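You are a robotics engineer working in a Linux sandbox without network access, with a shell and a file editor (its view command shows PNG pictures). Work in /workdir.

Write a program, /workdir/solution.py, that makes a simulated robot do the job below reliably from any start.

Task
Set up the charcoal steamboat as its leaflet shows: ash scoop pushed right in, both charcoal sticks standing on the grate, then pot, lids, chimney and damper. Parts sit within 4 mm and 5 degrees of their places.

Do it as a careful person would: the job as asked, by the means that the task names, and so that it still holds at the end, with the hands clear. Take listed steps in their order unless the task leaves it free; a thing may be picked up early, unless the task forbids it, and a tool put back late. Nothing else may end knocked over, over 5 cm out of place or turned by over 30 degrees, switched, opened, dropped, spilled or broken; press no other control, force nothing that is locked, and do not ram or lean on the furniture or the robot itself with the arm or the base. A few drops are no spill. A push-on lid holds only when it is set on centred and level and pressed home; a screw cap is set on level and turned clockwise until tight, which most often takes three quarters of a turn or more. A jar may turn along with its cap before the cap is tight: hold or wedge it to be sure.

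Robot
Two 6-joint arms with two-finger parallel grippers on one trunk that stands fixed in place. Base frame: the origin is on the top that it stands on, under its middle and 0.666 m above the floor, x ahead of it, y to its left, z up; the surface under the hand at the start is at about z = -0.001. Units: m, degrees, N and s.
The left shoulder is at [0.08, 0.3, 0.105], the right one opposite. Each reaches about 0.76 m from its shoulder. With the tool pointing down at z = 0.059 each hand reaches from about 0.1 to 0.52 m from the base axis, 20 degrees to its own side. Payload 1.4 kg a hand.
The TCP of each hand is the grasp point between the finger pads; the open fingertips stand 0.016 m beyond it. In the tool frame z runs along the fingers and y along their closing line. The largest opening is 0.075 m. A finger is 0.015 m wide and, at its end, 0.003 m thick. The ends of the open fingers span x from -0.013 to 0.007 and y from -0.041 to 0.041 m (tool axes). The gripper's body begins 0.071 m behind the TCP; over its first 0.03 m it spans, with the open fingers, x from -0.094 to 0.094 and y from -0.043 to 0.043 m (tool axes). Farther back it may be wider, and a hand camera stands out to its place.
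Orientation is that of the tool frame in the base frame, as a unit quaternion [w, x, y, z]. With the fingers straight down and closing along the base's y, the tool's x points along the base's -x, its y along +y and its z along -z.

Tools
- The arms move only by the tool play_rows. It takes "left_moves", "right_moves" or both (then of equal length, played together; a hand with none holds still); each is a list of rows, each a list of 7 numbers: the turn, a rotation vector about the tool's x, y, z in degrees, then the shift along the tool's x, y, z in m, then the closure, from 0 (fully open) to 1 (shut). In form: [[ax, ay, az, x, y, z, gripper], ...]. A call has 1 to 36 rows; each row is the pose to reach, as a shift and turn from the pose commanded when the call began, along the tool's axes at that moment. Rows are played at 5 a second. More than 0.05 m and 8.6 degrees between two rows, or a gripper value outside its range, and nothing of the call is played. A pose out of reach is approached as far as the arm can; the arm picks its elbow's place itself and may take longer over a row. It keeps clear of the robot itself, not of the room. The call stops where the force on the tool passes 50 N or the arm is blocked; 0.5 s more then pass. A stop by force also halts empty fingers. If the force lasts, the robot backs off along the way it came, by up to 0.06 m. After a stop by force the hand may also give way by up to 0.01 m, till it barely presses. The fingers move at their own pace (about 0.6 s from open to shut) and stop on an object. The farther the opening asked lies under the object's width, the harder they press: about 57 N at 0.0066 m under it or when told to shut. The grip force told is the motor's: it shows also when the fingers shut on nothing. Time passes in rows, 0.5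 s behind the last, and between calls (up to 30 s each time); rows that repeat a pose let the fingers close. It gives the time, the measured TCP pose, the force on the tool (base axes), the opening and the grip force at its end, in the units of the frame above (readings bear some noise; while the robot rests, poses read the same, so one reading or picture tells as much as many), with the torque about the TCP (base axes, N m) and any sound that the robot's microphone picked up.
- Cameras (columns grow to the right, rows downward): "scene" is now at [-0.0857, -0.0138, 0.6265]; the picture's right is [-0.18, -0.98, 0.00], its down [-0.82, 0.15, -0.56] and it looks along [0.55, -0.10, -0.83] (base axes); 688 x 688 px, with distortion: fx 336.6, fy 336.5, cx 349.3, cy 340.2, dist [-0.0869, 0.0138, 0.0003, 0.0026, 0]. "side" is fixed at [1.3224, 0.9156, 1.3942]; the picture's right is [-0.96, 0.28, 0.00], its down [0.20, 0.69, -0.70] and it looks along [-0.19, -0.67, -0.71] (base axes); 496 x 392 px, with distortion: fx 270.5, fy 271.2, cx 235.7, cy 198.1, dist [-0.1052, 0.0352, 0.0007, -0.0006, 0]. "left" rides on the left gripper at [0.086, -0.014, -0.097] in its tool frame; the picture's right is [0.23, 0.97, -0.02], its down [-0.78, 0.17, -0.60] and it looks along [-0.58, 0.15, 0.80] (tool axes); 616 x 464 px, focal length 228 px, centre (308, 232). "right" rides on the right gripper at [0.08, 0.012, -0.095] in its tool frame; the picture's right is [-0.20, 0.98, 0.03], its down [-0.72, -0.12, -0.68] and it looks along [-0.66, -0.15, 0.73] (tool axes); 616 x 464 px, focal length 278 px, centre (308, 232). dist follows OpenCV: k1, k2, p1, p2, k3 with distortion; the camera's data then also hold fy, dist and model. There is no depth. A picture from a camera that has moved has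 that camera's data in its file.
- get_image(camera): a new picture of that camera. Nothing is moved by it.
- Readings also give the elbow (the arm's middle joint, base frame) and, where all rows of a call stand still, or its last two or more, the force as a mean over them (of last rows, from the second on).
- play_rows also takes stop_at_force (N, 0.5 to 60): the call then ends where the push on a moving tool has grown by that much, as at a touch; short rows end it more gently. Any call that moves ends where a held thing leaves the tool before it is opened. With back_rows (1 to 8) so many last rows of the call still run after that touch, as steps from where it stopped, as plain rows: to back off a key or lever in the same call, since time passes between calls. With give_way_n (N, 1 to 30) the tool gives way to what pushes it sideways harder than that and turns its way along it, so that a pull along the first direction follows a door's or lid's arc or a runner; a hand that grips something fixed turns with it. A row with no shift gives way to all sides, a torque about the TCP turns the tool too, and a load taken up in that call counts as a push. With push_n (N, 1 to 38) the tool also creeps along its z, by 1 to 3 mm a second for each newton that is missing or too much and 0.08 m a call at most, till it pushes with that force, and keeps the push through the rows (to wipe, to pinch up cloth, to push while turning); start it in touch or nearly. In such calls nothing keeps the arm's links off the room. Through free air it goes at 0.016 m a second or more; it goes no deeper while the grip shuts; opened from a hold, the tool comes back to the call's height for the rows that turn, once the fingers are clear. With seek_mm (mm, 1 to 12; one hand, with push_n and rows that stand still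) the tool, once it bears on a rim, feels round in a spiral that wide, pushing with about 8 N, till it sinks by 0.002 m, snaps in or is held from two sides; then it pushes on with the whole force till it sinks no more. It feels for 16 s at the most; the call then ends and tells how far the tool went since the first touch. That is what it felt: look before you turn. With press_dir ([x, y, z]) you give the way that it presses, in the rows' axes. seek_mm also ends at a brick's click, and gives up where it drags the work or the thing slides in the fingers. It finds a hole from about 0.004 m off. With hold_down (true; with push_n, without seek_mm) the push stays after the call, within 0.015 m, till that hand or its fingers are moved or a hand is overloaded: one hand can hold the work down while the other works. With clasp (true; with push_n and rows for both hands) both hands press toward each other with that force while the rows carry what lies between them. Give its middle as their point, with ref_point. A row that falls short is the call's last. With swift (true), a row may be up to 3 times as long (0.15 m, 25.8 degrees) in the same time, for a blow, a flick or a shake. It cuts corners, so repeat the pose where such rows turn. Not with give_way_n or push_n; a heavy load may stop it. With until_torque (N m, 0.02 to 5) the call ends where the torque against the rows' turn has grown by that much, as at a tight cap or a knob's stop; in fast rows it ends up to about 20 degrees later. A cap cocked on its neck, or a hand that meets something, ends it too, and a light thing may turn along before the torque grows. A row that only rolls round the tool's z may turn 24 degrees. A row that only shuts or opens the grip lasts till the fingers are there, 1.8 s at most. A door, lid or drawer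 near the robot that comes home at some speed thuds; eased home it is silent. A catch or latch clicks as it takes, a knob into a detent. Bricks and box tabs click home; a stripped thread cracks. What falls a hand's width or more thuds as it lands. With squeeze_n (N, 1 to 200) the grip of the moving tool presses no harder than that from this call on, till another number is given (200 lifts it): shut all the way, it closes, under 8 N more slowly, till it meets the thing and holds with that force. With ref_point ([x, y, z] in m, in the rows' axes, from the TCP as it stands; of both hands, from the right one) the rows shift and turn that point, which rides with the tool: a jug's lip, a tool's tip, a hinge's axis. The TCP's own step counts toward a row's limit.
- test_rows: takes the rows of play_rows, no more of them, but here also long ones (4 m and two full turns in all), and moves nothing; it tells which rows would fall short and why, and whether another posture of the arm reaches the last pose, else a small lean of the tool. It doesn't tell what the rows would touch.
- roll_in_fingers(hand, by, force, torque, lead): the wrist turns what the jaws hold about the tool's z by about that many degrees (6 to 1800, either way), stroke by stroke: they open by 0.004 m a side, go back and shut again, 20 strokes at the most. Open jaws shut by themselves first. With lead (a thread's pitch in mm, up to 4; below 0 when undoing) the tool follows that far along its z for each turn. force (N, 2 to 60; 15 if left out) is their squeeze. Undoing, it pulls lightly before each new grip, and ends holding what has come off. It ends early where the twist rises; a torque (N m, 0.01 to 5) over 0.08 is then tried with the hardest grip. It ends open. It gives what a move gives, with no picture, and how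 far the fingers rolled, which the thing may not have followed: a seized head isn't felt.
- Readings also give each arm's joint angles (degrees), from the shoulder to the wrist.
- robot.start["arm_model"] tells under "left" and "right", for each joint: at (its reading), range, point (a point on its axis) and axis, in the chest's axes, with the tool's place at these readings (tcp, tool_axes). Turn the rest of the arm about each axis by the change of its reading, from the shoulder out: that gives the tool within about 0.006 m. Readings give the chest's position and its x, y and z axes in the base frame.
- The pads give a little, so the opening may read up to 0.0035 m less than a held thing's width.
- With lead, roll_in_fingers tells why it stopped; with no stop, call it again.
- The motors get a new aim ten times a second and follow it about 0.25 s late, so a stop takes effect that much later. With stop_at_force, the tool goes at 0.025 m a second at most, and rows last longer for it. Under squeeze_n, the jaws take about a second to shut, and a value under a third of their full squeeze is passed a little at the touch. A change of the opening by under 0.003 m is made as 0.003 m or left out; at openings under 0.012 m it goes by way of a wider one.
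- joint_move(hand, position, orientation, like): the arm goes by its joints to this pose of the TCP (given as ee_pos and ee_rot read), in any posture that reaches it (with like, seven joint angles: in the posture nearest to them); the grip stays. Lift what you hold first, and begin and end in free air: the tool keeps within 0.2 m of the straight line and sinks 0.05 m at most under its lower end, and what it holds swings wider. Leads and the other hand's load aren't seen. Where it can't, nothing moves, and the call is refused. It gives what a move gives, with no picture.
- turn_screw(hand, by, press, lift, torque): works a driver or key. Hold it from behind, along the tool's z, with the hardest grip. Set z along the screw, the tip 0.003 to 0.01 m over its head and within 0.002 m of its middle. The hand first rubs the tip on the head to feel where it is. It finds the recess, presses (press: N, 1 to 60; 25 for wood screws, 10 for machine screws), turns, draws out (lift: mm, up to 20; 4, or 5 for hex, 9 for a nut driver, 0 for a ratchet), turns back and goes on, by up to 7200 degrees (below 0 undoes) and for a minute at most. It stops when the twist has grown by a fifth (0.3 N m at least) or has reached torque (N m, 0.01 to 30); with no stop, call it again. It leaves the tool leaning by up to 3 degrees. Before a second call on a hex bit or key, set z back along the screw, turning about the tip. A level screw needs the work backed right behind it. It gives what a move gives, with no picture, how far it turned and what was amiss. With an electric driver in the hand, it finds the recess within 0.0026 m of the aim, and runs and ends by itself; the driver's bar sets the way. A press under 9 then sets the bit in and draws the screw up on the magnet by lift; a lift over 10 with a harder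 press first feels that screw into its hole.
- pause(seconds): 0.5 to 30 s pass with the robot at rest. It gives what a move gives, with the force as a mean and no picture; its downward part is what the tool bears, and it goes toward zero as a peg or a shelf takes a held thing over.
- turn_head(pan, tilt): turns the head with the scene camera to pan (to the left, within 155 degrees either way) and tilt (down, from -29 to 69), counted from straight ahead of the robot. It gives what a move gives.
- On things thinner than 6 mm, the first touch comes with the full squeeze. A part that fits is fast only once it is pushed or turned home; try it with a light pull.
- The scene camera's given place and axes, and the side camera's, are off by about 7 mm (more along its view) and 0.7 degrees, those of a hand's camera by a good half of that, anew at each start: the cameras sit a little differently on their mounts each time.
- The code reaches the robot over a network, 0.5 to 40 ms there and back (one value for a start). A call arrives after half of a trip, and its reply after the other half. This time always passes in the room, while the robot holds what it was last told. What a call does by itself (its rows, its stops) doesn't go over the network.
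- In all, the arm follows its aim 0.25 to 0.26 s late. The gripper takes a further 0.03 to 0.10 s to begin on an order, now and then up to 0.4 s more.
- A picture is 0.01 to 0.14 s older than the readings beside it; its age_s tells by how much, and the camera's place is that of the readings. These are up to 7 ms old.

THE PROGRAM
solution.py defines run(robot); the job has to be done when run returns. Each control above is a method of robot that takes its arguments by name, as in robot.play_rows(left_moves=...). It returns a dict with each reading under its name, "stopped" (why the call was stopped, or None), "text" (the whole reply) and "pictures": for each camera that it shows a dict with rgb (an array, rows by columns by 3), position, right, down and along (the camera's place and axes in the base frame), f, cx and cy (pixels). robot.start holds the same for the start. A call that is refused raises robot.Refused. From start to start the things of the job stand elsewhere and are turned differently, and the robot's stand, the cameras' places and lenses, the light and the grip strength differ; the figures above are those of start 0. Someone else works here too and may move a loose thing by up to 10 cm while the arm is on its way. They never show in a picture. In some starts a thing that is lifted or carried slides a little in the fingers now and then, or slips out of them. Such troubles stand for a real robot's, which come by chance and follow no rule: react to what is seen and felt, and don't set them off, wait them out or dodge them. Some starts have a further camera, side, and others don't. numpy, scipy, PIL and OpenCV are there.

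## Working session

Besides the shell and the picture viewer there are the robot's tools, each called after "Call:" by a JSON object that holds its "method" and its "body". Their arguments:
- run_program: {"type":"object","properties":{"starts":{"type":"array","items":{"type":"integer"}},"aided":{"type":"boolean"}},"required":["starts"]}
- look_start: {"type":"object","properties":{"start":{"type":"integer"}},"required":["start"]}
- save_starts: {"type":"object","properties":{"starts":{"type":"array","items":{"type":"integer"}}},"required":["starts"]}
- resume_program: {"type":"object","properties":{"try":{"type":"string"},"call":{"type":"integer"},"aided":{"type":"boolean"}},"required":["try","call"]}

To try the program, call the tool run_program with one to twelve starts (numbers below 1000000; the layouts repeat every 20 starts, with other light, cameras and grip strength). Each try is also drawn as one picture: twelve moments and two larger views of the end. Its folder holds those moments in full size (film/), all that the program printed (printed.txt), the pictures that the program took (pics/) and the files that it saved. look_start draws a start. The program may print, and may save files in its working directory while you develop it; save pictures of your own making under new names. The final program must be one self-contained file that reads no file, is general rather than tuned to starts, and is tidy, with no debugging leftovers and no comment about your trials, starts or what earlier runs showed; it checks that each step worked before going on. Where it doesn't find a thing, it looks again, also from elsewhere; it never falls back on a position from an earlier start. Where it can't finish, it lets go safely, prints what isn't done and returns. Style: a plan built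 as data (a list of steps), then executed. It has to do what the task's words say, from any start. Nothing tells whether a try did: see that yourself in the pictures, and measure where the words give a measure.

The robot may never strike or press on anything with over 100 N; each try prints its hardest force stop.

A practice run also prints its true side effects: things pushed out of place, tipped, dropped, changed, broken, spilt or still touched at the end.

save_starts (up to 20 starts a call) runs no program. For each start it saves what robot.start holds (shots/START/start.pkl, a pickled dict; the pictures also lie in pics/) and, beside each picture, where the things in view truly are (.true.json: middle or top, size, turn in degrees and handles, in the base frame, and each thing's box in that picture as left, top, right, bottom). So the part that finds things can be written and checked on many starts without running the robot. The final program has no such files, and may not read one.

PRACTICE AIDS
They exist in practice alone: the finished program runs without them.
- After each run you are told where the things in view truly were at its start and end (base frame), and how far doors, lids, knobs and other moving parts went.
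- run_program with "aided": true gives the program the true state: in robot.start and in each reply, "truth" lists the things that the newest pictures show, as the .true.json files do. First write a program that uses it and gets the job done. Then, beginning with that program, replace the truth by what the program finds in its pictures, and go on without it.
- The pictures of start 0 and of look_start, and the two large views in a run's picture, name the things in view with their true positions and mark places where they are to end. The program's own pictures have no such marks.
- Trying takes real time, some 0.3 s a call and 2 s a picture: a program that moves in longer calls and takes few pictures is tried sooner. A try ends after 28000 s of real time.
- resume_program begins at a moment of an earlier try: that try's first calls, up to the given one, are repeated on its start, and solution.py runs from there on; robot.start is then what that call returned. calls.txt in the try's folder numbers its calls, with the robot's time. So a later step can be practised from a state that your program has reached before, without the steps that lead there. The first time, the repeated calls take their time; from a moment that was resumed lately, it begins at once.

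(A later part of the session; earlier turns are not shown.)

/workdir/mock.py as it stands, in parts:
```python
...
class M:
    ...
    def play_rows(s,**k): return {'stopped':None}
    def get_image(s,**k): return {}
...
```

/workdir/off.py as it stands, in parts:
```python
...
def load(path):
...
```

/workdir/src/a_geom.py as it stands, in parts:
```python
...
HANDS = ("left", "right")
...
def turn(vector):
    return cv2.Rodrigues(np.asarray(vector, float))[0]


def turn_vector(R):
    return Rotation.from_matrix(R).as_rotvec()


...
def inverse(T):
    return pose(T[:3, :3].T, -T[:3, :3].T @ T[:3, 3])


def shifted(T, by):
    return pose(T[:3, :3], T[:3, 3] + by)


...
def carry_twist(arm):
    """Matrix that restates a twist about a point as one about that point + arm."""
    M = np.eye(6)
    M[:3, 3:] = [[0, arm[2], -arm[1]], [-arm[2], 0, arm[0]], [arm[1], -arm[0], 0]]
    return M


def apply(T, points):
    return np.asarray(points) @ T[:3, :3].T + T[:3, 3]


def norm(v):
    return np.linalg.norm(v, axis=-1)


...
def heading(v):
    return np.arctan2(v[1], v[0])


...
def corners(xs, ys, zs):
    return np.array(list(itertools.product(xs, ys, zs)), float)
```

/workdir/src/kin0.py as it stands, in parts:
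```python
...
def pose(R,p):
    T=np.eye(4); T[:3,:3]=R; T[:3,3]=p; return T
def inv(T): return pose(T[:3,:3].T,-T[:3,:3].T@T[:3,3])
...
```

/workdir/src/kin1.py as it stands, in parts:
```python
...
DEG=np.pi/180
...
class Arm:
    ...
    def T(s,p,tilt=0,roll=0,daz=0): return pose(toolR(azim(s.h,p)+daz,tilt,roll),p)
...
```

```bash
cd /workdir && mkdir -p old && mv src/e?.py src/kin0.py old/ && cat > src/d_arm.py <<'E'


# ---------------------------------------------------------------- the arms' build

SIDE = {"left": 1, "right": -1}
BASE = {hand: pose(p=(0.06, 0.3 * side, 0.105)) for hand, side in SIDE.items()}
LINKS = np.array([[0, 0, 0], [20, 0, 0], [0, 0, 264], [245, 0, 60], [0, 0, -74], [0, 0, 0]]) * MM
AXES = np.array([Z, Y, Y, Y, X, Z])
LIMITS = np.array([[-148, -88, -88, -178, -88, -118], [148, 118, 85, -2, 88, 118]]) * DEG
DOWN = np.diag([-1.0, 1, -1])
FLANGE = pose(DOWN, (-0.044, 0, -0.1662))
FULL_OPENING = 0.075


def other(hand):
    return HANDS[1 - HANDS.index(hand)]


def chain(base, q):
    """Frames of the six joints and of the tool."""
    frames = [base]
    for axis, angle, link in zip(AXES, q, LINKS):
        frames.append(frames[-1] @ pose(turn(axis * angle), link))
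    return np.array(frames[1:] + [frames[-1] @ FLANGE])


def joints_for(base, tools):
    """Joint angles for one or many tool poses; they pass the limits where it is out of reach."""
    W = inverse(base) @ tools @ inverse(FLANGE)
    swing = np.arctan2(W[..., 1, 3], W[..., 0, 3])
    c, s = np.cos(swing)[..., None], np.sin(swing)[..., None]
    out, across, up = c * W[..., 0, :] + s * W[..., 1, :], c * W[..., 1, :] - s * W[..., 0, :], W[..., 2, :]
    pitch = np.arctan2(out[..., 2], up[..., 2])
    r = out[..., 3] - LINKS[1, 0] - LINKS[4, 2] * np.sin(pitch)
    z = up[..., 3] - LINKS[4, 2] * np.cos(pitch)
    a, b, d = norm(LINKS[2]), norm(LINKS[3]), np.hypot(r, z)
    shoulder = np.arctan2(r, z) - np.arccos(np.clip((a * a + d * d - b * b) / (2 * a * d), -1, 1))
    elbow = np.arcsin(np.clip((a * a + b * b - d * d) / (2 * a * b), -1, 1)) + heading(LINKS[3, ::2])
    elbow -= 20 * np.maximum(d - 0.98 * (a + b), 0)
    lean, roll = -np.arcsin(np.clip(across[..., 2], -1, 1)), np.arctan2(across[..., 0], across[..., 1])
    return np.stack([swing, shoulder, elbow, pitch - shoulder - elbow, lean, roll], -1)


def slack(q):
    """Least distance of any joint from its limit."""
    return np.minimum(q - LIMITS[0], LIMITS[1] - q).min(-1)


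def tool_axes(bearing, tilt):
    """Fingers closing level and pointing down, tipped toward the bearing by the tilt."""
    return turn(Z * bearing) @ turn(-Y * tilt) @ DOWN


def both_fingers(points, opening):
    """Points of one finger (y counted from its pad) on either side of the tool."""
    return [(points + Y * opening / 2) * [1, side, 1] for side in (1, -1)]


def beads(a, b, radius):
    """Spheres (x, y, z, radius) along a line given in mm."""
    count = int(norm(np.subtract(b, a)) / (1.4 * radius) + 1.99)
    return np.c_[np.linspace(a, b, count), np.full(count, radius)] * MM


FINGER_OUTLINE = np.array([(6.7, 25.2, -55.3), (6.9, 7.3, -13.1), (6.8, 2.5, 13.9), (5.8, 0, 14.4),
                           (-6.3, -0.6, 11.2), (-50.2, 2.2, -36.9)]) * MM
FINGER_WAIST = corners((6.9, -28.4), (1, 7.3), [-13.1]) * MM
FINGER_PIECES = [np.vstack([FINGER_WAIST, corners((6.5, -6.3), (-0.5, 2.5), [14]) * MM]),
                 np.vstack([FINGER_WAIST, corners((7, -70), (3.5, 25.5), (-55, -75)) * MM])]
PALM = corners((12, -60), (-62, 62), (-60, -110)) * MM
FINGER_BEADS = np.vstack([beads((6.8 - r, y + r, z), (far + r, y + r, z), r) for z, far, y, r in (
    (14, -8, 0, 1.7), (11, -11, 0, 1.8), (7, -15, 0, 2), (2, -19, 0.2, 2.3), (-4, -24, 0.5, 2.8),
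    (-11, -30, 0.8, 3.4), (-19, -37, 1, 4.6), (-29, -52, 1.5, 6.6), (-41, -78, 2, 9), (-57, -102, 2, 12))])
LINK_BEADS = {
    1: beads((0, 0, 0), (0, 0, 264), 45),
    2: np.vstack([beads((0, 0, 60), (245, 0, 60), 42)]),
    3: beads((0, 0, -30), (65, 0, -74), 34),
    6: np.vstack([beads((-44, 0, -105), (-44, 0, -170), 33), beads((-15, 0, -120), (60, 0, -115), 16),
                  beads((82, -12, -108), (82, 12, -108), 20)]
                 + [beads((-2, y, -76), (-85, y, -76), 15) for y in (-38, -13, 13, 38)])}


def hand_beads(opening):
    radii = np.tile(FINGER_BEADS[:, 3], 2)
    return np.vstack([np.c_[np.vstack(both_fingers(FINGER_BEADS[:, :3], opening)), radii], LINK_BEADS[6]])


def moved_beads(T, spheres):
    return np.c_[apply(T, spheres[:, :3]), spheres[:, 3]]


def arm_beads(frames, opening):
    """Spheres that fill the hand and the arm."""
    return np.vstack([moved_beads(frames[6], hand_beads(opening))]
                     + [moved_beads(frames[i], LINK_BEADS[i]) for i in (3, 2, 1)])
E
cat > t8.py <<'E'
import pickle
for f in ('a_geom','b_solids','d_arm'): exec(open(f'src/{f}.py').read())
np.set_printoptions(precision=3,suppress=True,linewidth=200)
print(len(FINGER_BEADS),len(hand_beads(.05)),len(arm_beads(chain(BASE['left'],np.zeros(6)),.05)))
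rng=np.random.default_rng(0)
Xs=[];fs=[]
def readpose(r,h):
    q=list(r[h+'_ee_rot']); return pose(Rotation.from_quat(q[1:]+q[:1]).as_matrix(),r[h+'_ee_pos'])
for s in range(20):
    st=pickle.load(open(f'shots/{s}/start.pkl','rb'))
    for h in HANDS:
        p=st['pictures'][h]; Xs.append(inverse(readpose(st,h))@pose(np.array([p['right'],p['down'],p['along']]).T,p['position'])); fs.append(p['f'])
    if s in(0,1,2,7): print(st['left_ee_pos'],st['right_ee_pos'],joints_for(BASE['left'],readpose(st,'left'))/DEG)
Xs=np.array(Xs)
for k in (0,1): print(Xs[k::2,:3,3].mean(0),Xs[k::2,:3,3].std(0),Xs[k::2,:3,2].mean(0),Xs[k::2,:3,2].std(0))
print(min(fs),max(fs))
Xl=Xs[0]; f=265
cells=np.array([[x,y,.03] for x in np.arange(.06,.58,.03) for y in np.arange(-.45,.46,.03)]); ny=len(np.arange(-.45,.46,.03))
mask=np.zeros((464,616),np.uint8)
def proj(C,P): c=apply(inverse(C),P); return c[:,:2]/np.maximum(c[:,2:],1e-3)*f+[308,232]
for P in [PALM]+[p for pc in FINGER_PIECES for p in both_fingers(pc,.075)]: cv2.fillConvexPoly(mask,cv2.convexHull(proj(Xl,P).astype(np.int32)),1)
mask=cv2.dilate(mask,np.ones((25,25)))
cand=[]
while len(cand)<1500:
    q=rng.uniform([-60,-45,-10,0,-55,-110],[15,30,55,0,55,110])*DEG; q[3]=-rng.uniform(0,50)*DEG-q[1]-q[2]; q=np.round(q/DEG)*DEG
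    if slack(q)<4*DEG: continue
    F=chain(BASE['left'],q); b=moved_beads(F[6],hand_beads(.075))
    assert abs(joints_for(BASE['left'],F[6])-q).max()<1e-6
    if (b[:,2]-b[:,3]).min()<.19 or b[:,1].min()<.06 or b[:,1].max()>.36 or b[:,0].max()>.44 or b[:,0].min()<.12: continue
    if (norm(b[:,None,:3]-apply(F[1],LINK_BEADS[1][:,:3]))-b[:,3:]).min()<.09: continue
    C=F[6]@Xl; u=proj(C,cells); ok=(u>20).all(1)&(u<[596,444]).all(1); ok[ok]=mask[u[ok,1].astype(int),u[ok,0].astype(int)]==0
    d=norm(cells-C[:3,3]); w=ok*np.clip((.6-d)/.25,0,1)
    st=ok[(abs(cells[:,0]-.3)<.07)&(abs(cells[:,1])<.16)].mean()
    w=w.reshape(-1,ny); cand.append((q,(w+w[:,::-1]).ravel(),st,C[:3,3]))
def info(q):
    F=chain(BASE['left'],q); A=np.einsum('nij,nj->ni',F[:6,:3,:3],AXES); p=F[6,:3,3]
    J=np.hstack([np.vstack([np.cross(A,p-F[:6,:3,3]).T,A.T])*np.array([.3,.5,1,2.5,2,2])*DEG,carry_twist(p-F[0,:3,3])*[.01,.005,.005,.006,.01,.006]]); return J/np.r_[[.001]*3,[.004]*3][:,None]
Js=[info(c[0]) for c in cand]
Jt=np.vstack([info(joints_for(BASE['left'],pose(tool_axes(b*DEG,t*DEG),p)))[:3] for b,t,p in ((0,10,(.3,.1,.05)),(-50,35,(.3,-.05,.2)),(-90,0,(.2,.25,.04)),(30,15,(.3,0,.1)))])
def score(sel):
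    cov=sum(cand[i][1] for i in sel); P=np.linalg.inv(np.eye(12)+sum(Js[i].T@Js[i] for i in sel))
    return -np.exp(-cov/1.5).mean()*6+np.mean([cand[i][2] for i in sel])*.8-np.sqrt(np.trace(Jt@P@Jt.T)/12)*.5
sel=list(range(7))
for it in range(4):
    for k in range(7): sel[k]=max(range(len(cand)),key=lambda i:score(sel[:k]+[i]+sel[k+1:]))
for i in sorted(sel,key=lambda i:cand[i][0][5]): print(np.round(cand[i][0]/DEG).astype(int).tolist(),round(cand[i][2],2),cand[i][3])
print(np.round(sum(cand[i][1] for i in sel).reshape(-1,ny)[::2,15::2],1)); P=np.linalg.inv(np.eye(12)+sum(Js[i].T@Js[i] for i in sel)); print(np.sqrt(np.diag(Jt@P@Jt.T)))
E
python t8.py
```

```text
72 174 189
[0.3967, 0.2972, 0.1321] [0.3995, -0.2971, 0.1308] [ -0.181  24.963 -17.505  -7.118  -0.46    0.523]
[0.307, 0.2974, 0.1317] [0.3971, -0.2978, 0.1314] [ -0.281   3.976   8.963 -13.056  -0.343   0.511]
[0.3974, 0.297, 0.132] [0.3979, -0.2974, 0.131] [ -0.274  24.783 -17.283  -7.502  -0.344   0.504]
[0.3986, 0.2974, 0.1314] [0.3066, -0.2976, 0.1305] [ -0.214  24.831 -17.255  -7.807  -0.342   0.444]
[ 0.081 -0.017 -0.094] [0.004 0.004 0.002] [-0.641  0.133  0.753] [0.037 0.045 0.032]
[ 0.082  0.017 -0.096] [0.003 0.003 0.002] [-0.637 -0.131  0.757] [0.041 0.041 0.035]
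219.8 278.2
[-27, -34, 26, -9, 27, -108] 0.07 [0.265 0.359 0.352]
[-42, -7, 11, -11, 35, -83] 0.29 [0.316 0.264 0.35 ]
[-29, -12, 6, -13, 5, 14] 0.82 [0.158 0.202 0.269]
[-3, -15, 19, -18, -38, 74] 0.87 [0.242 0.146 0.35 ]
[-26, -6, -1, -6, -15, 76] 0.8 [0.207 0.068 0.348]
[-26, -6, -1, -6, -15, 76] 0.8 [0.207 0.068 0.348]
[12, -38, 27, -8, -20, 101] 0.38 [0.24  0.193 0.34 ]
[[1.6 3.8 3.8 3.7 3.5 2.2 2.7 0.8]
 [3.5 4.8 4.  4.  4.7 2.5 2.3 1.9]
 [7.8 4.9 4.  4.9 4.9 3.6 4.3 2.8]
 [8.  7.9 6.8 4.9 3.  4.  3.  2.8]
 [7.9 8.7 6.7 6.9 4.  4.  4.  3. ]
 [7.5 8.2 8.8 5.8 6.6 5.4 3.  2.8]
 [6.6 7.  8.6 6.6 6.1 5.  3.6 3.3]
 [4.8 5.2 3.3 6.  4.5 4.3 3.1 2.8]
 [4.7 5.  3.8 2.8 3.  2.8 2.5 1.5]]
[1.182 0.998 0.649 0.959 0.674 1.02  1.238 0.984 0.429 0.862 0.824 0.954]
```

```bash
cd /workdir && df -h . | tail -1; ls runs/005_start0 runs/005_start0/pics | head -30; du -sh runs/*; cat > old/e4.py <<'E'
import pickle
SURVEY=np.array([[-29,-12,6,-13,5,14],[-26,-6,-1,-6,-15,76],[-3,-15,19,-18,-38,74],[12,-38,27,-8,-20,101],[-50,-8,30,-58,10,-30],[-42,-7,11,-11,35,-83],[-27,-34,26,-9,27,-108]])*DEG
def readpose(r,h):
    q=list(r[h+'_ee_rot']); return pose(Rotation.from_quat(q[1:]+q[:1]).as_matrix(),r[h+'_ee_pos'])
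def run(robot):
    r=robot.start; log=[]
    for k,q in enumerate([None]+list(SURVEY)):
        T={h:readpose(r,h) for h in HANDS}; q0={h:joints_for(BASE[h],T[h]) for h in HANDS}
        if q is None: q1={h:np.clip(joints_for(BASE[h],shifted(T[h],[-.05,0,.07])),LIMITS[0]+.05,LIMITS[1]-.05) for h in HANDS}
        else: q1={h:q*[s,1,1,1,s,s] for h,s in SIDE.items()}
        n=int(max(abs(q1[h]-q0[h]).sum() for h in HANDS)/(8*DEG))+2; n=min(n,34)
        rows={}
        for h in HANDS:
            D=[inverse(T[h])@chain(BASE[h],q0[h]+(q1[h]-q0[h])*t)[6] for t in np.r_[np.linspace(0,1,n+1)[1:],1]]
            rows[h+'_moves']=[np.r_[turn_vector(d[:3,:3])/DEG,d[:3,3],0].tolist() for d in D]
        r=robot.play_rows(**rows)
        if r['stopped']: print(r['stopped'])
        if q is not None:
            for h in HANDS: log.append((h,r,robot.get_image(camera=h)))
    pickle.dump((robot.start,log),open('log.pkl','wb'))
E
cat src/a_geom.py src/b_solids.py src/d_arm.py old/e4.py > solution.py; python -c "
exec(open('solution.py').read())
for q in SURVEY:
    F=chain(BASE['left'],q); b=moved_beads(F[6],hand_beads(.075)); print(b[:,:3].min(0).round(2),b[:,:3].max(0).round(2))
"
```

```text
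/dev/vda        252G  1.9G   80G   3% /
runs/005_start0:
calls.txt
film
film.png
log.pkl
out.txt
pics
printed.txt
solution.py

runs/005_start0/pics:
000_left.json
000_left.png
000_right.json
000_right.png
000_scene.json
000_scene.png
000_side.json
000_side.png
004_right.json
004_right.png
007_right.json
007_right.png
009_right.json
009_right.png
011_right.json
011_right.png
013_right.json
013_right.png
019_left.json
33M	runs/002_start0
13M	runs/003_start0
13M	runs/003_start10
13M	runs/003_start11
13M	runs/003_start13
76M	runs/004_start0
77M	runs/004_start10
75M	runs/004_start11
22M	runs/005_start0
[0.16 0.12 0.19] [0.35 0.24 0.38]
[0.19 0.07 0.21] [0.36 0.22 0.39]
[0.22 0.13 0.2 ] [0.36 0.29 0.36]
[0.15 0.19 0.19] [0.28 0.35 0.35]
[ 0.24 -0.    0.09] [0.36 0.19 0.27]
[0.23 0.11 0.2 ] [0.38 0.26 0.36]
[0.16 0.21 0.21] [0.31 0.35 0.36]
```

```bash
cd /workdir && sed -i 's/\[-50,-8,30,-58,10,-30\]/[-42,-35,22,-27,5,-35]/' old/e4.py; cat src/a_geom.py src/b_solids.py src/d_arm.py old/e4.py > solution.py; python -c "
exec(open('solution.py').read())
for a,c in zip(SURVEY,SURVEY[1:]):
    b=np.vstack([moved_beads(chain(BASE['left'],q)[6],hand_beads(.075)) for q in np.linspace(a,c,20)]); print((b[:,:3]-b[:,3:]).min(0).round(2),(b[:,:3]+b[:,3:]).max(0).round(2))
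"
```

```text
[0.14 0.06 0.19] [0.37 0.25 0.42]
[0.17 0.06 0.19] [0.38 0.32 0.42]
[0.13 0.13 0.19] [0.37 0.37 0.39]
[0.07 0.1  0.17] [0.3  0.37 0.41]
[0.13 0.1  0.19] [0.38 0.32 0.41]
[0.14 0.1  0.2 ] [0.38 0.37 0.39]
```

Call:
{"method": "run_program", "body": {"starts": [20,21,22,23,24,25,26,27,28,29], "aided": true}}

```text
start 20: the program ran to its end; ended at 31 s after 22 calls; force stops 0; side effects: none; picture: runs/006_start20/film.png
truly, at the start (base frame, m): ash scoop middle [0.269, -0.216, 0.022], turned 79.0 degrees; fire grate middle [0.273, 0.08, 0.03], turned -53.0 degrees; charcoal stick middle [0.209, 0.199, 0.029], turned -32.0 degrees; charcoal stick middle [0.223, 0.254, 0.029], turned 128.0 degrees; steamboat pot middle [0.429, 0.127, 0.058], turned 64.0 degrees; half lid middle [0.423, -0.338, 0.021], turned 150.0 degrees; half lid middle [0.264, -0.363, 0.021], turned -88.0 degrees; chimney middle [0.484, -0.158, 0.042], turned 32.0 degrees; damper middle [0.471, -0.089, 0.025], turned 153.0 degrees; staff t-shirt middle [0.323, 0.432, 0.04], its own corners (two of the hem, then the upper outer ends) [[0.231, 0.425, 0.003], [0.333, 0.45, 0.001], [0.242, 0.309, 0.01], [0.257, 0.491, 0.0]], the middle of its top edge [0.428, 0.397, 0.004], 12% lying open; food tin middle [0.561, 0.398, 0.055], turned -12.0 degrees; steamboat board middle [0.358, -0.08, 0.005], turned -91.0 degrees; steamboat stand middle [0.307, -0.079, 0.042], turned -91.0 degrees; steamboat leaflet middle [0.627, -0.106, 0.113], turned -92.0 degrees; vacuum flask middle [0.064, -0.526, 0.126], turned 125.0 degrees
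truly, at the end (base frame, m): ash scoop middle [0.269, -0.216, 0.022], turned 79.0 degrees; fire grate middle [0.273, 0.08, 0.03], turned -53.0 degrees; charcoal stick middle [0.209, 0.199, 0.029], turned -32.0 degrees; charcoal stick middle [0.223, 0.254, 0.029], turned 128.0 degrees; steamboat pot middle [0.429, 0.127, 0.058], turned 64.0 degrees; half lid middle [0.423, -0.338, 0.021], turned 150.0 degrees; half lid middle [0.264, -0.363, 0.021], turned -88.0 degrees; chimney middle [0.484, -0.158, 0.042], turned 32.0 degrees; damper middle [0.471, -0.089, 0.025], turned 153.0 degrees; staff t-shirt middle [0.323, 0.432, 0.04], its own corners (two of the hem, then the upper outer ends) [[0.231, 0.425, 0.003], [0.333, 0.45, 0.001], [0.242, 0.309, 0.01], [0.257, 0.491, 0.0]], the middle of its top edge [0.428, 0.397, 0.004], 12% lying open; vacuum flask middle [0.064, -0.526, 0.126], turned 125.0 degrees; steamboat stand middle [0.307, -0.079, 0.042], turned -91.0 degrees; steamboat board middle [0.358, -0.08, 0.005], turned -91.0 degrees; food tin middle [0.561, 0.398, 0.055], turned -12.0 degrees; folded staff t-shirt middle [0.204, 0.695, 0.026], turned -93.0 degrees; steamboat leaflet middle [0.627, -0.106, 0.113], turned -92.0 degrees

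start 21: the program ran to its end; ended at 31 s after 22 calls; force stops 0; side effects: none; picture: runs/006_start21/film.png
truly, at the start (base frame, m): ash scoop middle [0.291, -0.119, 0.021], turned 103.0 degrees; fire grate middle [0.232, 0.189, 0.03], turned 110.0 degrees; charcoal stick middle [0.23, 0.264, 0.029], turned -22.0 degrees; charcoal stick middle [0.218, 0.316, 0.029], turned 147.0 degrees; steamboat pot middle [0.408, 0.241, 0.063], turned -37.0 degrees; half lid middle [0.493, -0.329, 0.02], turned 25.0 degrees; half lid middle [0.325, -0.26, 0.02], turned 94.0 degrees; chimney middle [0.486, -0.205, 0.044], turned -95.0 degrees; damper middle [0.46, 0.022, 0.025], turned -178.0 degrees; staff t-shirt middle [0.275, 0.554, 0.04], its own corners (two of the hem, then the upper outer ends) [[0.179, 0.54, -0.002], [0.284, 0.574, -0.004], [0.202, 0.417, 0.007], [0.2, 0.611, -0.005]], the middle of its top edge [0.39, 0.529, -0.001], 12% lying open; steamboat stand middle [0.308, 0.01, 0.044], turned -86.0 degrees; steamboat board middle [0.363, 0.014, 0.001], turned -86.0 degrees; steamboat leaflet middle [0.645, 0.024, 0.127], turned -87.0 degrees
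truly, at the end (base frame, m): ash scoop middle [0.291, -0.119, 0.021], turned 103.0 degrees; fire grate middle [0.232, 0.189, 0.03], turned 110.0 degrees; charcoal stick middle [0.23, 0.264, 0.029], turned -22.0 degrees; charcoal stick middle [0.218, 0.316, 0.029], turned 147.0 degrees; steamboat pot middle [0.408, 0.241, 0.063], turned -37.0 degrees; half lid middle [0.493, -0.329, 0.02], turned 25.0 degrees; half lid middle [0.325, -0.26, 0.02], turned 94.0 degrees; chimney middle [0.486, -0.205, 0.044], turned -95.0 degrees; damper middle [0.46, 0.022, 0.025], turned -178.0 degrees; staff t-shirt middle [0.275, 0.554, 0.04], its own corners (two of the hem, then the upper outer ends) [[0.179, 0.54, -0.002], [0.284, 0.574, -0.004], [0.202, 0.417, 0.007], [0.2, 0.611, -0.005]], the middle of its top edge [0.39, 0.529, -0.001], 12% lying open; steamboat stand middle [0.308, 0.01, 0.044], turned -86.0 degrees; steamboat board middle [0.363, 0.014, 0.001], turned -86.0 degrees

start 22: the program ran to its end; ended at 31 s after 22 calls; force stops 0; side effects: none; picture: runs/006_start22/film.png
truly, at the start (base frame, m): ash scoop middle [0.239, -0.136, 0.023], turned -132.0 degrees; fire grate middle [0.27, 0.118, 0.032], turned -5.0 degrees; charcoal stick middle [0.25, 0.219, 0.03], turned 161.0 degrees; charcoal stick middle [0.278, 0.278, 0.03], turned 99.0 degrees; steamboat pot middle [0.414, 0.183, 0.062], turned 57.0 degrees; half lid middle [0.382, -0.252, 0.022], turned 97.0 degrees; half lid middle [0.268, -0.3, 0.022], turned 79.0 degrees; chimney middle [0.424, -0.109, 0.044], turned 127.0 degrees; damper middle [0.442, -0.016, 0.026], turned 76.0 degrees; oyster sauce bottle middle [0.561, 0.386, 0.124], turned -150.0 degrees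; staff t-shirt middle [0.344, 0.465, 0.038], its own corners (two of the hem, then the upper outer ends) [[0.256, 0.467, 0.002], [0.355, 0.481, 0.0], [0.256, 0.355, 0.01], [0.286, 0.527, -0.001]], the middle of its top edge [0.442, 0.423, 0.003], 12% lying open; steamboat board middle [0.333, -0.03, 0.004], turned -97.0 degrees; steamboat leaflet middle [0.584, -0.059, 0.125], turned -97.0 degrees; steamboat stand middle [0.284, -0.024, 0.045], turned -97.0 degrees
truly, at the end (base frame, m): ash scoop middle [0.239, -0.136, 0.023], turned -132.0 degrees; fire grate middle [0.27, 0.118, 0.032], turned -5.0 degrees; charcoal stick middle [0.25, 0.219, 0.03], turned 161.0 degrees; charcoal stick middle [0.278, 0.278, 0.03], turned 99.0 degrees; steamboat pot middle [0.414, 0.183, 0.062], turned 57.0 degrees; half lid middle [0.382, -0.252, 0.022], turned 97.0 degrees; half lid middle [0.268, -0.3, 0.022], turned 79.0 degrees; chimney middle [0.424, -0.109, 0.044], turned 127.0 degrees; damper middle [0.442, -0.016, 0.026], turned 76.0 degrees; staff t-shirt middle [0.344, 0.465, 0.038], its own corners (two of the hem, then the upper outer ends) [[0.256, 0.467, 0.002], [0.355, 0.481, 0.0], [0.256, 0.355, 0.01], [0.286, 0.527, -0.001]], the middle of its top edge [0.442, 0.423, 0.003], 12% lying open; oyster sauce bottle middle [0.561, 0.386, 0.124], turned -150.0 degrees; steamboat stand middle [0.284, -0.024, 0.045], turned -97.0 degrees; steamboat board middle [0.333, -0.03, 0.004], turned -97.0 degrees; steamboat leaflet middle [0.584, -0.059, 0.125], turned -97.0 degrees

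start 23: the program ran to its end; ended at 32 s after 22 calls; force stops 0; side effects: none; picture: runs/006_start23/film.png
truly, at the start (base frame, m): ash scoop middle [0.244, 0.002, 0.02], turned 88.0 degrees; fire grate middle [0.236, 0.297, 0.03], turned 41.0 degrees; charcoal stick middle [0.192, 0.357, 0.028], turned 27.0 degrees; charcoal stick middle [0.202, 0.409, 0.028], turned -78.0 degrees; steamboat pot middle [0.402, 0.319, 0.061], turned -113.0 degrees; half lid middle [0.391, -0.109, 0.02], turned 102.0 degrees; half lid middle [0.283, -0.126, 0.02], turned 87.0 degrees; chimney middle [0.442, 0.03, 0.043], turned 127.0 degrees; damper middle [0.428, 0.109, 0.024], turned -103.0 degrees; steamboat board middle [0.334, 0.123, 0.001], turned -92.0 degrees; steamboat stand middle [0.281, 0.125, 0.043], turned -92.0 degrees; steamboat leaflet middle [0.608, 0.119, 0.118], turned -92.0 degrees; staff t-shirt middle [0.3, 0.64, 0.038], its own corners (two of the hem, then the upper outer ends) [[0.208, 0.635, -0.001], [0.31, 0.658, -0.003], [0.219, 0.517, 0.007], [0.234, 0.7, -0.004]], the middle of its top edge [0.406, 0.606, 0.0], 12% lying open
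truly, at the end (base frame, m): ash scoop middle [0.244, 0.002, 0.02], turned 88.0 degrees; fire grate middle [0.236, 0.297, 0.03], turned 41.0 degrees; charcoal stick middle [0.192, 0.357, 0.028], turned 27.0 degrees; charcoal stick middle [0.202, 0.409, 0.028], turned -78.0 degrees; steamboat pot middle [0.402, 0.319, 0.061], turned -113.0 degrees; half lid middle [0.391, -0.109, 0.02], turned 102.0 degrees; half lid middle [0.283, -0.126, 0.02], turned 87.0 degrees; chimney middle [0.442, 0.03, 0.043], turned 127.0 degrees; damper middle [0.428, 0.109, 0.024], turned -103.0 degrees; steamboat stand middle [0.281, 0.125, 0.043], turned -92.0 degrees; steamboat board middle [0.334, 0.123, 0.001], turned -92.0 degrees; peanuts jar middle [0.047, 0.554, 0.058], turned 41.0 degrees; staff t-shirt middle [0.3, 0.64, 0.038], its own corners (two of the hem, then the upper outer ends) [[0.208, 0.635, -0.001], [0.31, 0.658, -0.003], [0.219, 0.517, 0.007], [0.234, 0.7, -0.004]], the middle of its top edge [0.406, 0.606, 0.0], 12% lying open; steamboat leaflet middle [0.608, 0.119, 0.118], turned -92.0 degrees

start 24: the program ran to its end; ended at 32 s after 22 calls; force stops 0; side effects: none; picture: runs/006_start24/film.png
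truly, at the start (base frame, m): ash scoop middle [0.26, -0.166, 0.015], turned -90.0 degrees; fire grate middle [0.245, 0.082, 0.024], turned -12.0 degrees; charcoal stick middle [0.137, 0.232, 0.003], turned 85.0 degrees; charcoal stick middle [0.23, 0.206, 0.022], turned 100.0 degrees; steamboat pot middle [0.373, 0.162, 0.053], turned 126.0 degrees; half lid middle [0.391, -0.294, 0.015], turned 88.0 degrees; half lid middle [0.28, -0.292, 0.015], turned -89.0 degrees; chimney middle [0.458, -0.131, 0.036], turned 167.0 degrees; damper middle [0.418, -0.069, 0.019], turned 62.0 degrees; staff t-shirt middle [0.275, 0.439, 0.031], its own corners (two of the hem, then the upper outer ends) [[0.188, 0.429, -0.004], [0.285, 0.456, -0.007], [0.202, 0.318, 0.003], [0.21, 0.493, -0.007]], the middle of its top edge [0.379, 0.409, -0.004], 12% lying open; light soy bottle middle [0.593, -0.425, 0.112], turned 108.0 degrees; steamboat board middle [0.328, -0.054, -0.003], turned -89.0 degrees; steamboat stand middle [0.279, -0.055, 0.037], turned -89.0 degrees; steamboat leaflet middle [0.586, -0.068, 0.106], turned -89.0 degrees
truly, at the end (base frame, m): ash scoop middle [0.26, -0.166, 0.015], turned -90.0 degrees; fire grate middle [0.245, 0.082, 0.024], turned -12.0 degrees; charcoal stick middle [0.137, 0.232, 0.003], turned 85.0 degrees; charcoal stick middle [0.23, 0.206, 0.022], turned 100.0 degrees; steamboat pot middle [0.373, 0.162, 0.053], turned 126.0 degrees; half lid middle [0.391, -0.294, 0.015], turned 88.0 degrees; half lid middle [0.28, -0.292, 0.015], turned -89.0 degrees; chimney middle [0.458, -0.131, 0.036], turned 167.0 degrees; damper middle [0.418, -0.069, 0.019], turned 62.0 degrees; staff t-shirt middle [0.275, 0.439, 0.031], its own corners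 (two of the hem, then the upper outer ends) [[0.188, 0.429, -0.004], [0.285, 0.456, -0.007], [0.202, 0.318, 0.003], [0.21, 0.493, -0.007]], the middle of its top edge [0.379, 0.409, -0.004], 12% lying open; steamboat stand middle [0.279, -0.055, 0.037], turned -89.0 degrees; steamboat board middle [0.328, -0.054, -0.003], turned -89.0 degrees; light soy bottle middle [0.593, -0.425, 0.112], turned 108.0 degrees; steamboat leaflet middle [0.586, -0.068, 0.106], turned -89.0 degrees; folded staff t-shirt middle [0.118, 0.676, 0.019], turned -88.0 degrees

start 25: the program ran to its end; ended at 31 s after 22 calls; force stops 0; side effects: none; picture: runs/006_start25/film.png
truly, at the start (base frame, m): ash scoop middle [0.335, -0.103, 0.022], turned 87.0 degrees; fire grate middle [0.289, 0.21, 0.033], turned 22.0 degrees; charcoal stick middle [0.264, 0.353, 0.031], turned 60.0 degrees; charcoal stick middle [0.152, 0.387, 0.018], turned -5.0 degrees; steamboat pot middle [0.447, 0.284, 0.069], turned 91.0 degrees; half lid middle [0.48, -0.227, 0.021], turned -78.0 degrees; half lid middle [0.353, -0.259, 0.021], turned 140.0 degrees; chimney middle [0.519, -0.04, 0.048], turned -5.0 degrees; damper middle [0.485, 0.05, 0.026], turned 61.0 degrees; steamboat stand middle [0.338, 0.029, 0.049], turned -87.0 degrees; steamboat board middle [0.393, 0.032, 0.0], turned -87.0 degrees; staff t-shirt middle [0.306, 0.602, 0.042], its own corners (two of the hem, then the upper outer ends) [[0.205, 0.588, -0.003], [0.316, 0.623, -0.005], [0.228, 0.459, 0.006], [0.228, 0.663, -0.006]], the middle of its top edge [0.427, 0.574, -0.002], 12% lying open; steamboat leaflet middle [0.687, 0.048, 0.148], turned -87.0 degrees
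truly, at the end (base frame, m): ash scoop middle [0.335, -0.103, 0.022], turned 87.0 degrees; fire grate middle [0.289, 0.21, 0.033], turned 22.0 degrees; charcoal stick middle [0.264, 0.353, 0.031], turned 60.0 degrees; charcoal stick middle [0.152, 0.387, 0.018], turned -5.0 degrees; steamboat pot middle [0.447, 0.284, 0.069], turned 91.0 degrees; half lid middle [0.48, -0.227, 0.021], turned -78.0 degrees; half lid middle [0.353, -0.259, 0.021], turned 140.0 degrees; chimney middle [0.519, -0.04, 0.048], turned -5.0 degrees; damper middle [0.485, 0.05, 0.026], turned 61.0 degrees; staff t-shirt middle [0.306, 0.602, 0.042], its own corners (two of the hem, then the upper outer ends) [[0.205, 0.588, -0.003], [0.316, 0.623, -0.005], [0.228, 0.459, 0.006], [0.228, 0.663, -0.006]], the middle of its top edge [0.427, 0.574, -0.002], 12% lying open; steamboat stand middle [0.338, 0.029, 0.049], turned -87.0 degrees; steamboat board middle [0.393, 0.032, 0.0], turned -87.0 degrees

start 26: the program ran to its end; ended at 31 s after 22 calls; force stops 0; side effects: none; picture: runs/006_start26/film.png
truly, at the start (base frame, m): ash scoop middle [0.256, -0.171, 0.024], turned 95.0 degrees; fire grate middle [0.215, 0.11, 0.034], turned -115.0 degrees; charcoal stick middle [0.119, 0.194, 0.011], turned 95.0 degrees; charcoal stick middle [0.173, 0.236, 0.032], turned -175.0 degrees; steamboat pot middle [0.375, 0.171, 0.066], turned -97.0 degrees; half lid middle [0.424, -0.269, 0.024], turned 101.0 degrees; half lid middle [0.303, -0.285, 0.024], turned -83.0 degrees; chimney middle [0.419, -0.132, 0.048], turned 173.0 degrees; damper middle [0.43, -0.033, 0.028], turned -132.0 degrees; staff t-shirt middle [0.233, 0.448, 0.04], its own corners (two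 of the hem, then the upper outer ends) [[0.146, 0.432, 0.003], [0.24, 0.466, 0.0], [0.169, 0.321, 0.011], [0.164, 0.498, 0.0]], the middle of its top edge [0.338, 0.427, 0.003], 12% lying open; light soy bottle middle [0.547, -0.497, 0.12], turned 101.0 degrees; steamboat board middle [0.323, -0.042, 0.005], turned -85.0 degrees; steamboat stand middle [0.276, -0.047, 0.048], turned -85.0 degrees; steamboat leaflet middle [0.577, -0.02, 0.124], turned -85.0 degrees
truly, at the end (base frame, m): ash scoop middle [0.256, -0.171, 0.024], turned 95.0 degrees; fire grate middle [0.215, 0.11, 0.034], turned -115.0 degrees; charcoal stick middle [0.119, 0.194, 0.011], turned 95.0 degrees; charcoal stick middle [0.173, 0.236, 0.032], turned -175.0 degrees; steamboat pot middle [0.375, 0.171, 0.066], turned -97.0 degrees; half lid middle [0.424, -0.269, 0.024], turned 101.0 degrees; half lid middle [0.303, -0.285, 0.024], turned -83.0 degrees; chimney middle [0.419, -0.132, 0.048], turned 173.0 degrees; damper middle [0.43, -0.033, 0.028], turned -132.0 degrees; staff t-shirt middle [0.233, 0.448, 0.04], its own corners (two of the hem, then the upper outer ends) [[0.146, 0.432, 0.003], [0.24, 0.466, 0.0], [0.169, 0.321, 0.011], [0.164, 0.498, 0.0]], the middle of its top edge [0.338, 0.427, 0.003], 12% lying open; steamboat stand middle [0.276, -0.047, 0.048], turned -85.0 degrees; light soy bottle middle [0.547, -0.497, 0.12], turned 101.0 degrees; steamboat board middle [0.323, -0.042, 0.005], turned -85.0 degrees

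start 27: the program ran to its end; ended at 32 s after 22 calls; force stops 0; side effects: none; picture: runs/006_start27/film.png
truly, at the start (base frame, m): ash scoop middle [0.206, 0.031, 0.018], turned 50.0 degrees; fire grate middle [0.366, 0.242, 0.026], turned -131.0 degrees; charcoal stick middle [0.334, 0.352, 0.015], turned 115.0 degrees; charcoal stick middle [0.43, 0.389, 0.025], turned 161.0 degrees; steamboat pot middle [0.526, 0.208, 0.053], turned -144.0 degrees; half lid middle [0.234, -0.199, 0.017], turned -33.0 degrees; half lid middle [0.11, -0.115, 0.017], turned 62.0 degrees; chimney middle [0.363, -0.1, 0.038], turned 96.0 degrees; damper middle [0.446, 0.064, 0.021], turned 133.0 degrees; oyster sauce bottle middle [0.238, -0.45, 0.102], turned -172.0 degrees; steamboat stand middle [0.299, 0.102, 0.038], turned -128.0 degrees; steamboat board middle [0.337, 0.072, 0.001], turned -128.0 degrees; staff t-shirt middle [0.61, 0.497, 0.035], its own corners (two of the hem, then the upper outer ends) [[0.534, 0.545, 0.0], [0.629, 0.505, -0.002], [0.474, 0.447, 0.007], [0.593, 0.582, -0.003]], the middle of its top edge [0.673, 0.408, 0.001], 12% lying open; steamboat leaflet middle [0.539, -0.087, 0.108], turned -128.0 degrees
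truly, at the end (base frame, m): ash scoop middle [0.206, 0.031, 0.018], turned 50.0 degrees; fire grate middle [0.366, 0.242, 0.026], turned -131.0 degrees; charcoal stick middle [0.334, 0.352, 0.015], turned 115.0 degrees; charcoal stick middle [0.43, 0.389, 0.025], turned 161.0 degrees; steamboat pot middle [0.526, 0.208, 0.053], turned -144.0 degrees; half lid middle [0.234, -0.199, 0.017], turned -33.0 degrees; half lid middle [0.11, -0.115, 0.017], turned 62.0 degrees; chimney middle [0.363, -0.1, 0.038], turned 96.0 degrees; damper middle [0.446, 0.064, 0.021], turned 133.0 degrees; oyster sauce bottle middle [0.238, -0.45, 0.102], turned -172.0 degrees; steamboat stand middle [0.299, 0.102, 0.038], turned -128.0 degrees; steamboat board middle [0.337, 0.072, 0.001], turned -128.0 degrees; steamboat leaflet middle [0.539, -0.087, 0.108], turned -128.0 degrees; staff t-shirt middle [0.61, 0.497, 0.035], its own corners (two of the hem, then the upper outer ends) [[0.534, 0.545, 0.0], [0.629, 0.505, -0.002], [0.474, 0.447, 0.007], [0.593, 0.582, -0.003]], the middle of its top edge [0.673, 0.408, 0.001], 12% lying open

start 28: the program ran to its end; ended at 31 s after 22 calls; force stops 0; side effects: none; picture: runs/006_start28/film.png
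truly, at the start (base frame, m): ash scoop middle [0.326, -0.102, 0.023], turned 81.0 degrees; fire grate middle [0.286, 0.246, 0.033], turned -123.0 degrees; charcoal stick middle [0.245, 0.313, 0.031], turned 119.0 degrees; charcoal stick middle [0.252, 0.376, 0.031], turned -86.0 degrees; steamboat pot middle [0.434, 0.326, 0.066], turned -72.0 degrees; half lid middle [0.547, -0.25, 0.023], turned -66.0 degrees; half lid middle [0.378, -0.281, 0.023], turned -94.0 degrees; chimney middle [0.468, -0.109, 0.047], turned -122.0 degrees; damper middle [0.549, 0.046, 0.027], turned -137.0 degrees; steamboat stand middle [0.344, 0.065, 0.047], turned -85.0 degrees; steamboat board middle [0.398, 0.07, 0.003], turned -85.0 degrees; steamboat leaflet middle [0.685, 0.095, 0.142], turned -85.0 degrees; staff t-shirt middle [0.295, 0.628, 0.044], its own corners (two of the hem, then the upper outer ends) [[0.197, 0.61, 0.003], [0.305, 0.65, -0.001], [0.222, 0.484, 0.009], [0.216, 0.685, -0.001]], the middle of its top edge [0.416, 0.604, 0.003], 12% lying open; oyster sauce bottle middle [0.516, 0.637, 0.129], turned 139.0 degrees
truly, at the end (base frame, m): ash scoop middle [0.326, -0.102, 0.023], turned 81.0 degrees; fire grate middle [0.286, 0.246, 0.033], turned -123.0 degrees; charcoal stick middle [0.245, 0.313, 0.031], turned 119.0 degrees; charcoal stick middle [0.252, 0.376, 0.031], turned -86.0 degrees; steamboat pot middle [0.434, 0.326, 0.066], turned -72.0 degrees; half lid middle [0.547, -0.25, 0.023], turned -66.0 degrees; half lid middle [0.378, -0.281, 0.023], turned -94.0 degrees; chimney middle [0.468, -0.109, 0.047], turned -122.0 degrees; damper middle [0.549, 0.046, 0.027], turned -137.0 degrees; steamboat stand middle [0.344, 0.065, 0.047], turned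 -85.0 degrees; steamboat board middle [0.398, 0.07, 0.003], turned -85.0 degrees; staff t-shirt middle [0.295, 0.628, 0.044], its own corners (two of the hem, then the upper outer ends) [[0.197, 0.61, 0.003], [0.305, 0.65, -0.001], [0.222, 0.484, 0.009], [0.216, 0.685, -0.001]], the middle of its top edge [0.416, 0.604, 0.003], 12% lying open; oyster sauce bottle middle [0.516, 0.637, 0.129], turned 139.0 degrees

start 29: the program ran to its end; ended at 31 s after 22 calls; force stops 0; side effects: none; picture: runs/006_start29/film.png
truly, at the start (base frame, m): ash scoop middle [0.293, -0.25, 0.025], turned 103.0 degrees; fire grate middle [0.251, 0.067, 0.035], turned 174.0 degrees; charcoal stick middle [0.185, 0.195, 0.033], turned -8.0 degrees; charcoal stick middle [0.129, 0.241, 0.013], turned -99.0 degrees; steamboat pot middle [0.425, 0.124, 0.069], turned -106.0 degrees; half lid middle [0.51, -0.396, 0.025], turned 112.0 degrees; half lid middle [0.348, -0.363, 0.025], turned -95.0 degrees; chimney middle [0.488, -0.163, 0.049], turned 115.0 degrees; damper middle [0.524, -0.06, 0.029], turned 1.0 degrees; staff t-shirt middle [0.266, 0.445, 0.044], its own corners (two of the hem, then the upper outer ends) [[0.17, 0.425, 0.004], [0.276, 0.465, 0.001], [0.198, 0.302, 0.011], [0.188, 0.499, 0.001]], the middle of its top edge [0.385, 0.423, 0.004], 12% lying open; steamboat stand middle [0.325, -0.106, 0.05], turned -84.0 degrees; steamboat board middle [0.378, -0.1, 0.005], turned -84.0 degrees; steamboat leaflet middle [0.661, -0.07, 0.132], turned -84.0 degrees; light soy bottle middle [0.695, -0.485, 0.135], turned -138.0 degrees; food tin middle [0.415, -0.655, 0.059], turned 42.0 degrees; oyster sauce bottle middle [0.174, -0.632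, 0.134], turned -153.0 degrees
truly, at the end (base frame, m): ash scoop middle [0.293, -0.25, 0.025], turned 103.0 degrees; fire grate middle [0.251, 0.067, 0.035], turned 174.0 degrees; charcoal stick middle [0.185, 0.195, 0.033], turned -8.0 degrees; charcoal stick middle [0.129, 0.241, 0.013], turned -99.0 degrees; steamboat pot middle [0.425, 0.124, 0.069], turned -106.0 degrees; half lid middle [0.51, -0.396, 0.025], turned 112.0 degrees; half lid middle [0.348, -0.363, 0.025], turned -95.0 degrees; chimney middle [0.488, -0.163, 0.049], turned 115.0 degrees; damper middle [0.524, -0.06, 0.029], turned 1.0 degrees; staff t-shirt middle [0.266, 0.445, 0.044], its own corners (two of the hem, then the upper outer ends) [[0.17, 0.425, 0.004], [0.276, 0.465, 0.001], [0.198, 0.302, 0.011], [0.188, 0.499, 0.001]], the middle of its top edge [0.385, 0.423, 0.004], 12% lying open; steamboat stand middle [0.325, -0.106, 0.05], turned -84.0 degrees; steamboat board middle [0.378, -0.1, 0.005], turned -84.0 degrees; oyster sauce bottle middle [0.174, -0.632, 0.134], turned -153.0 degrees; food tin middle [0.415, -0.655, 0.059], turned 42.0 degrees
```

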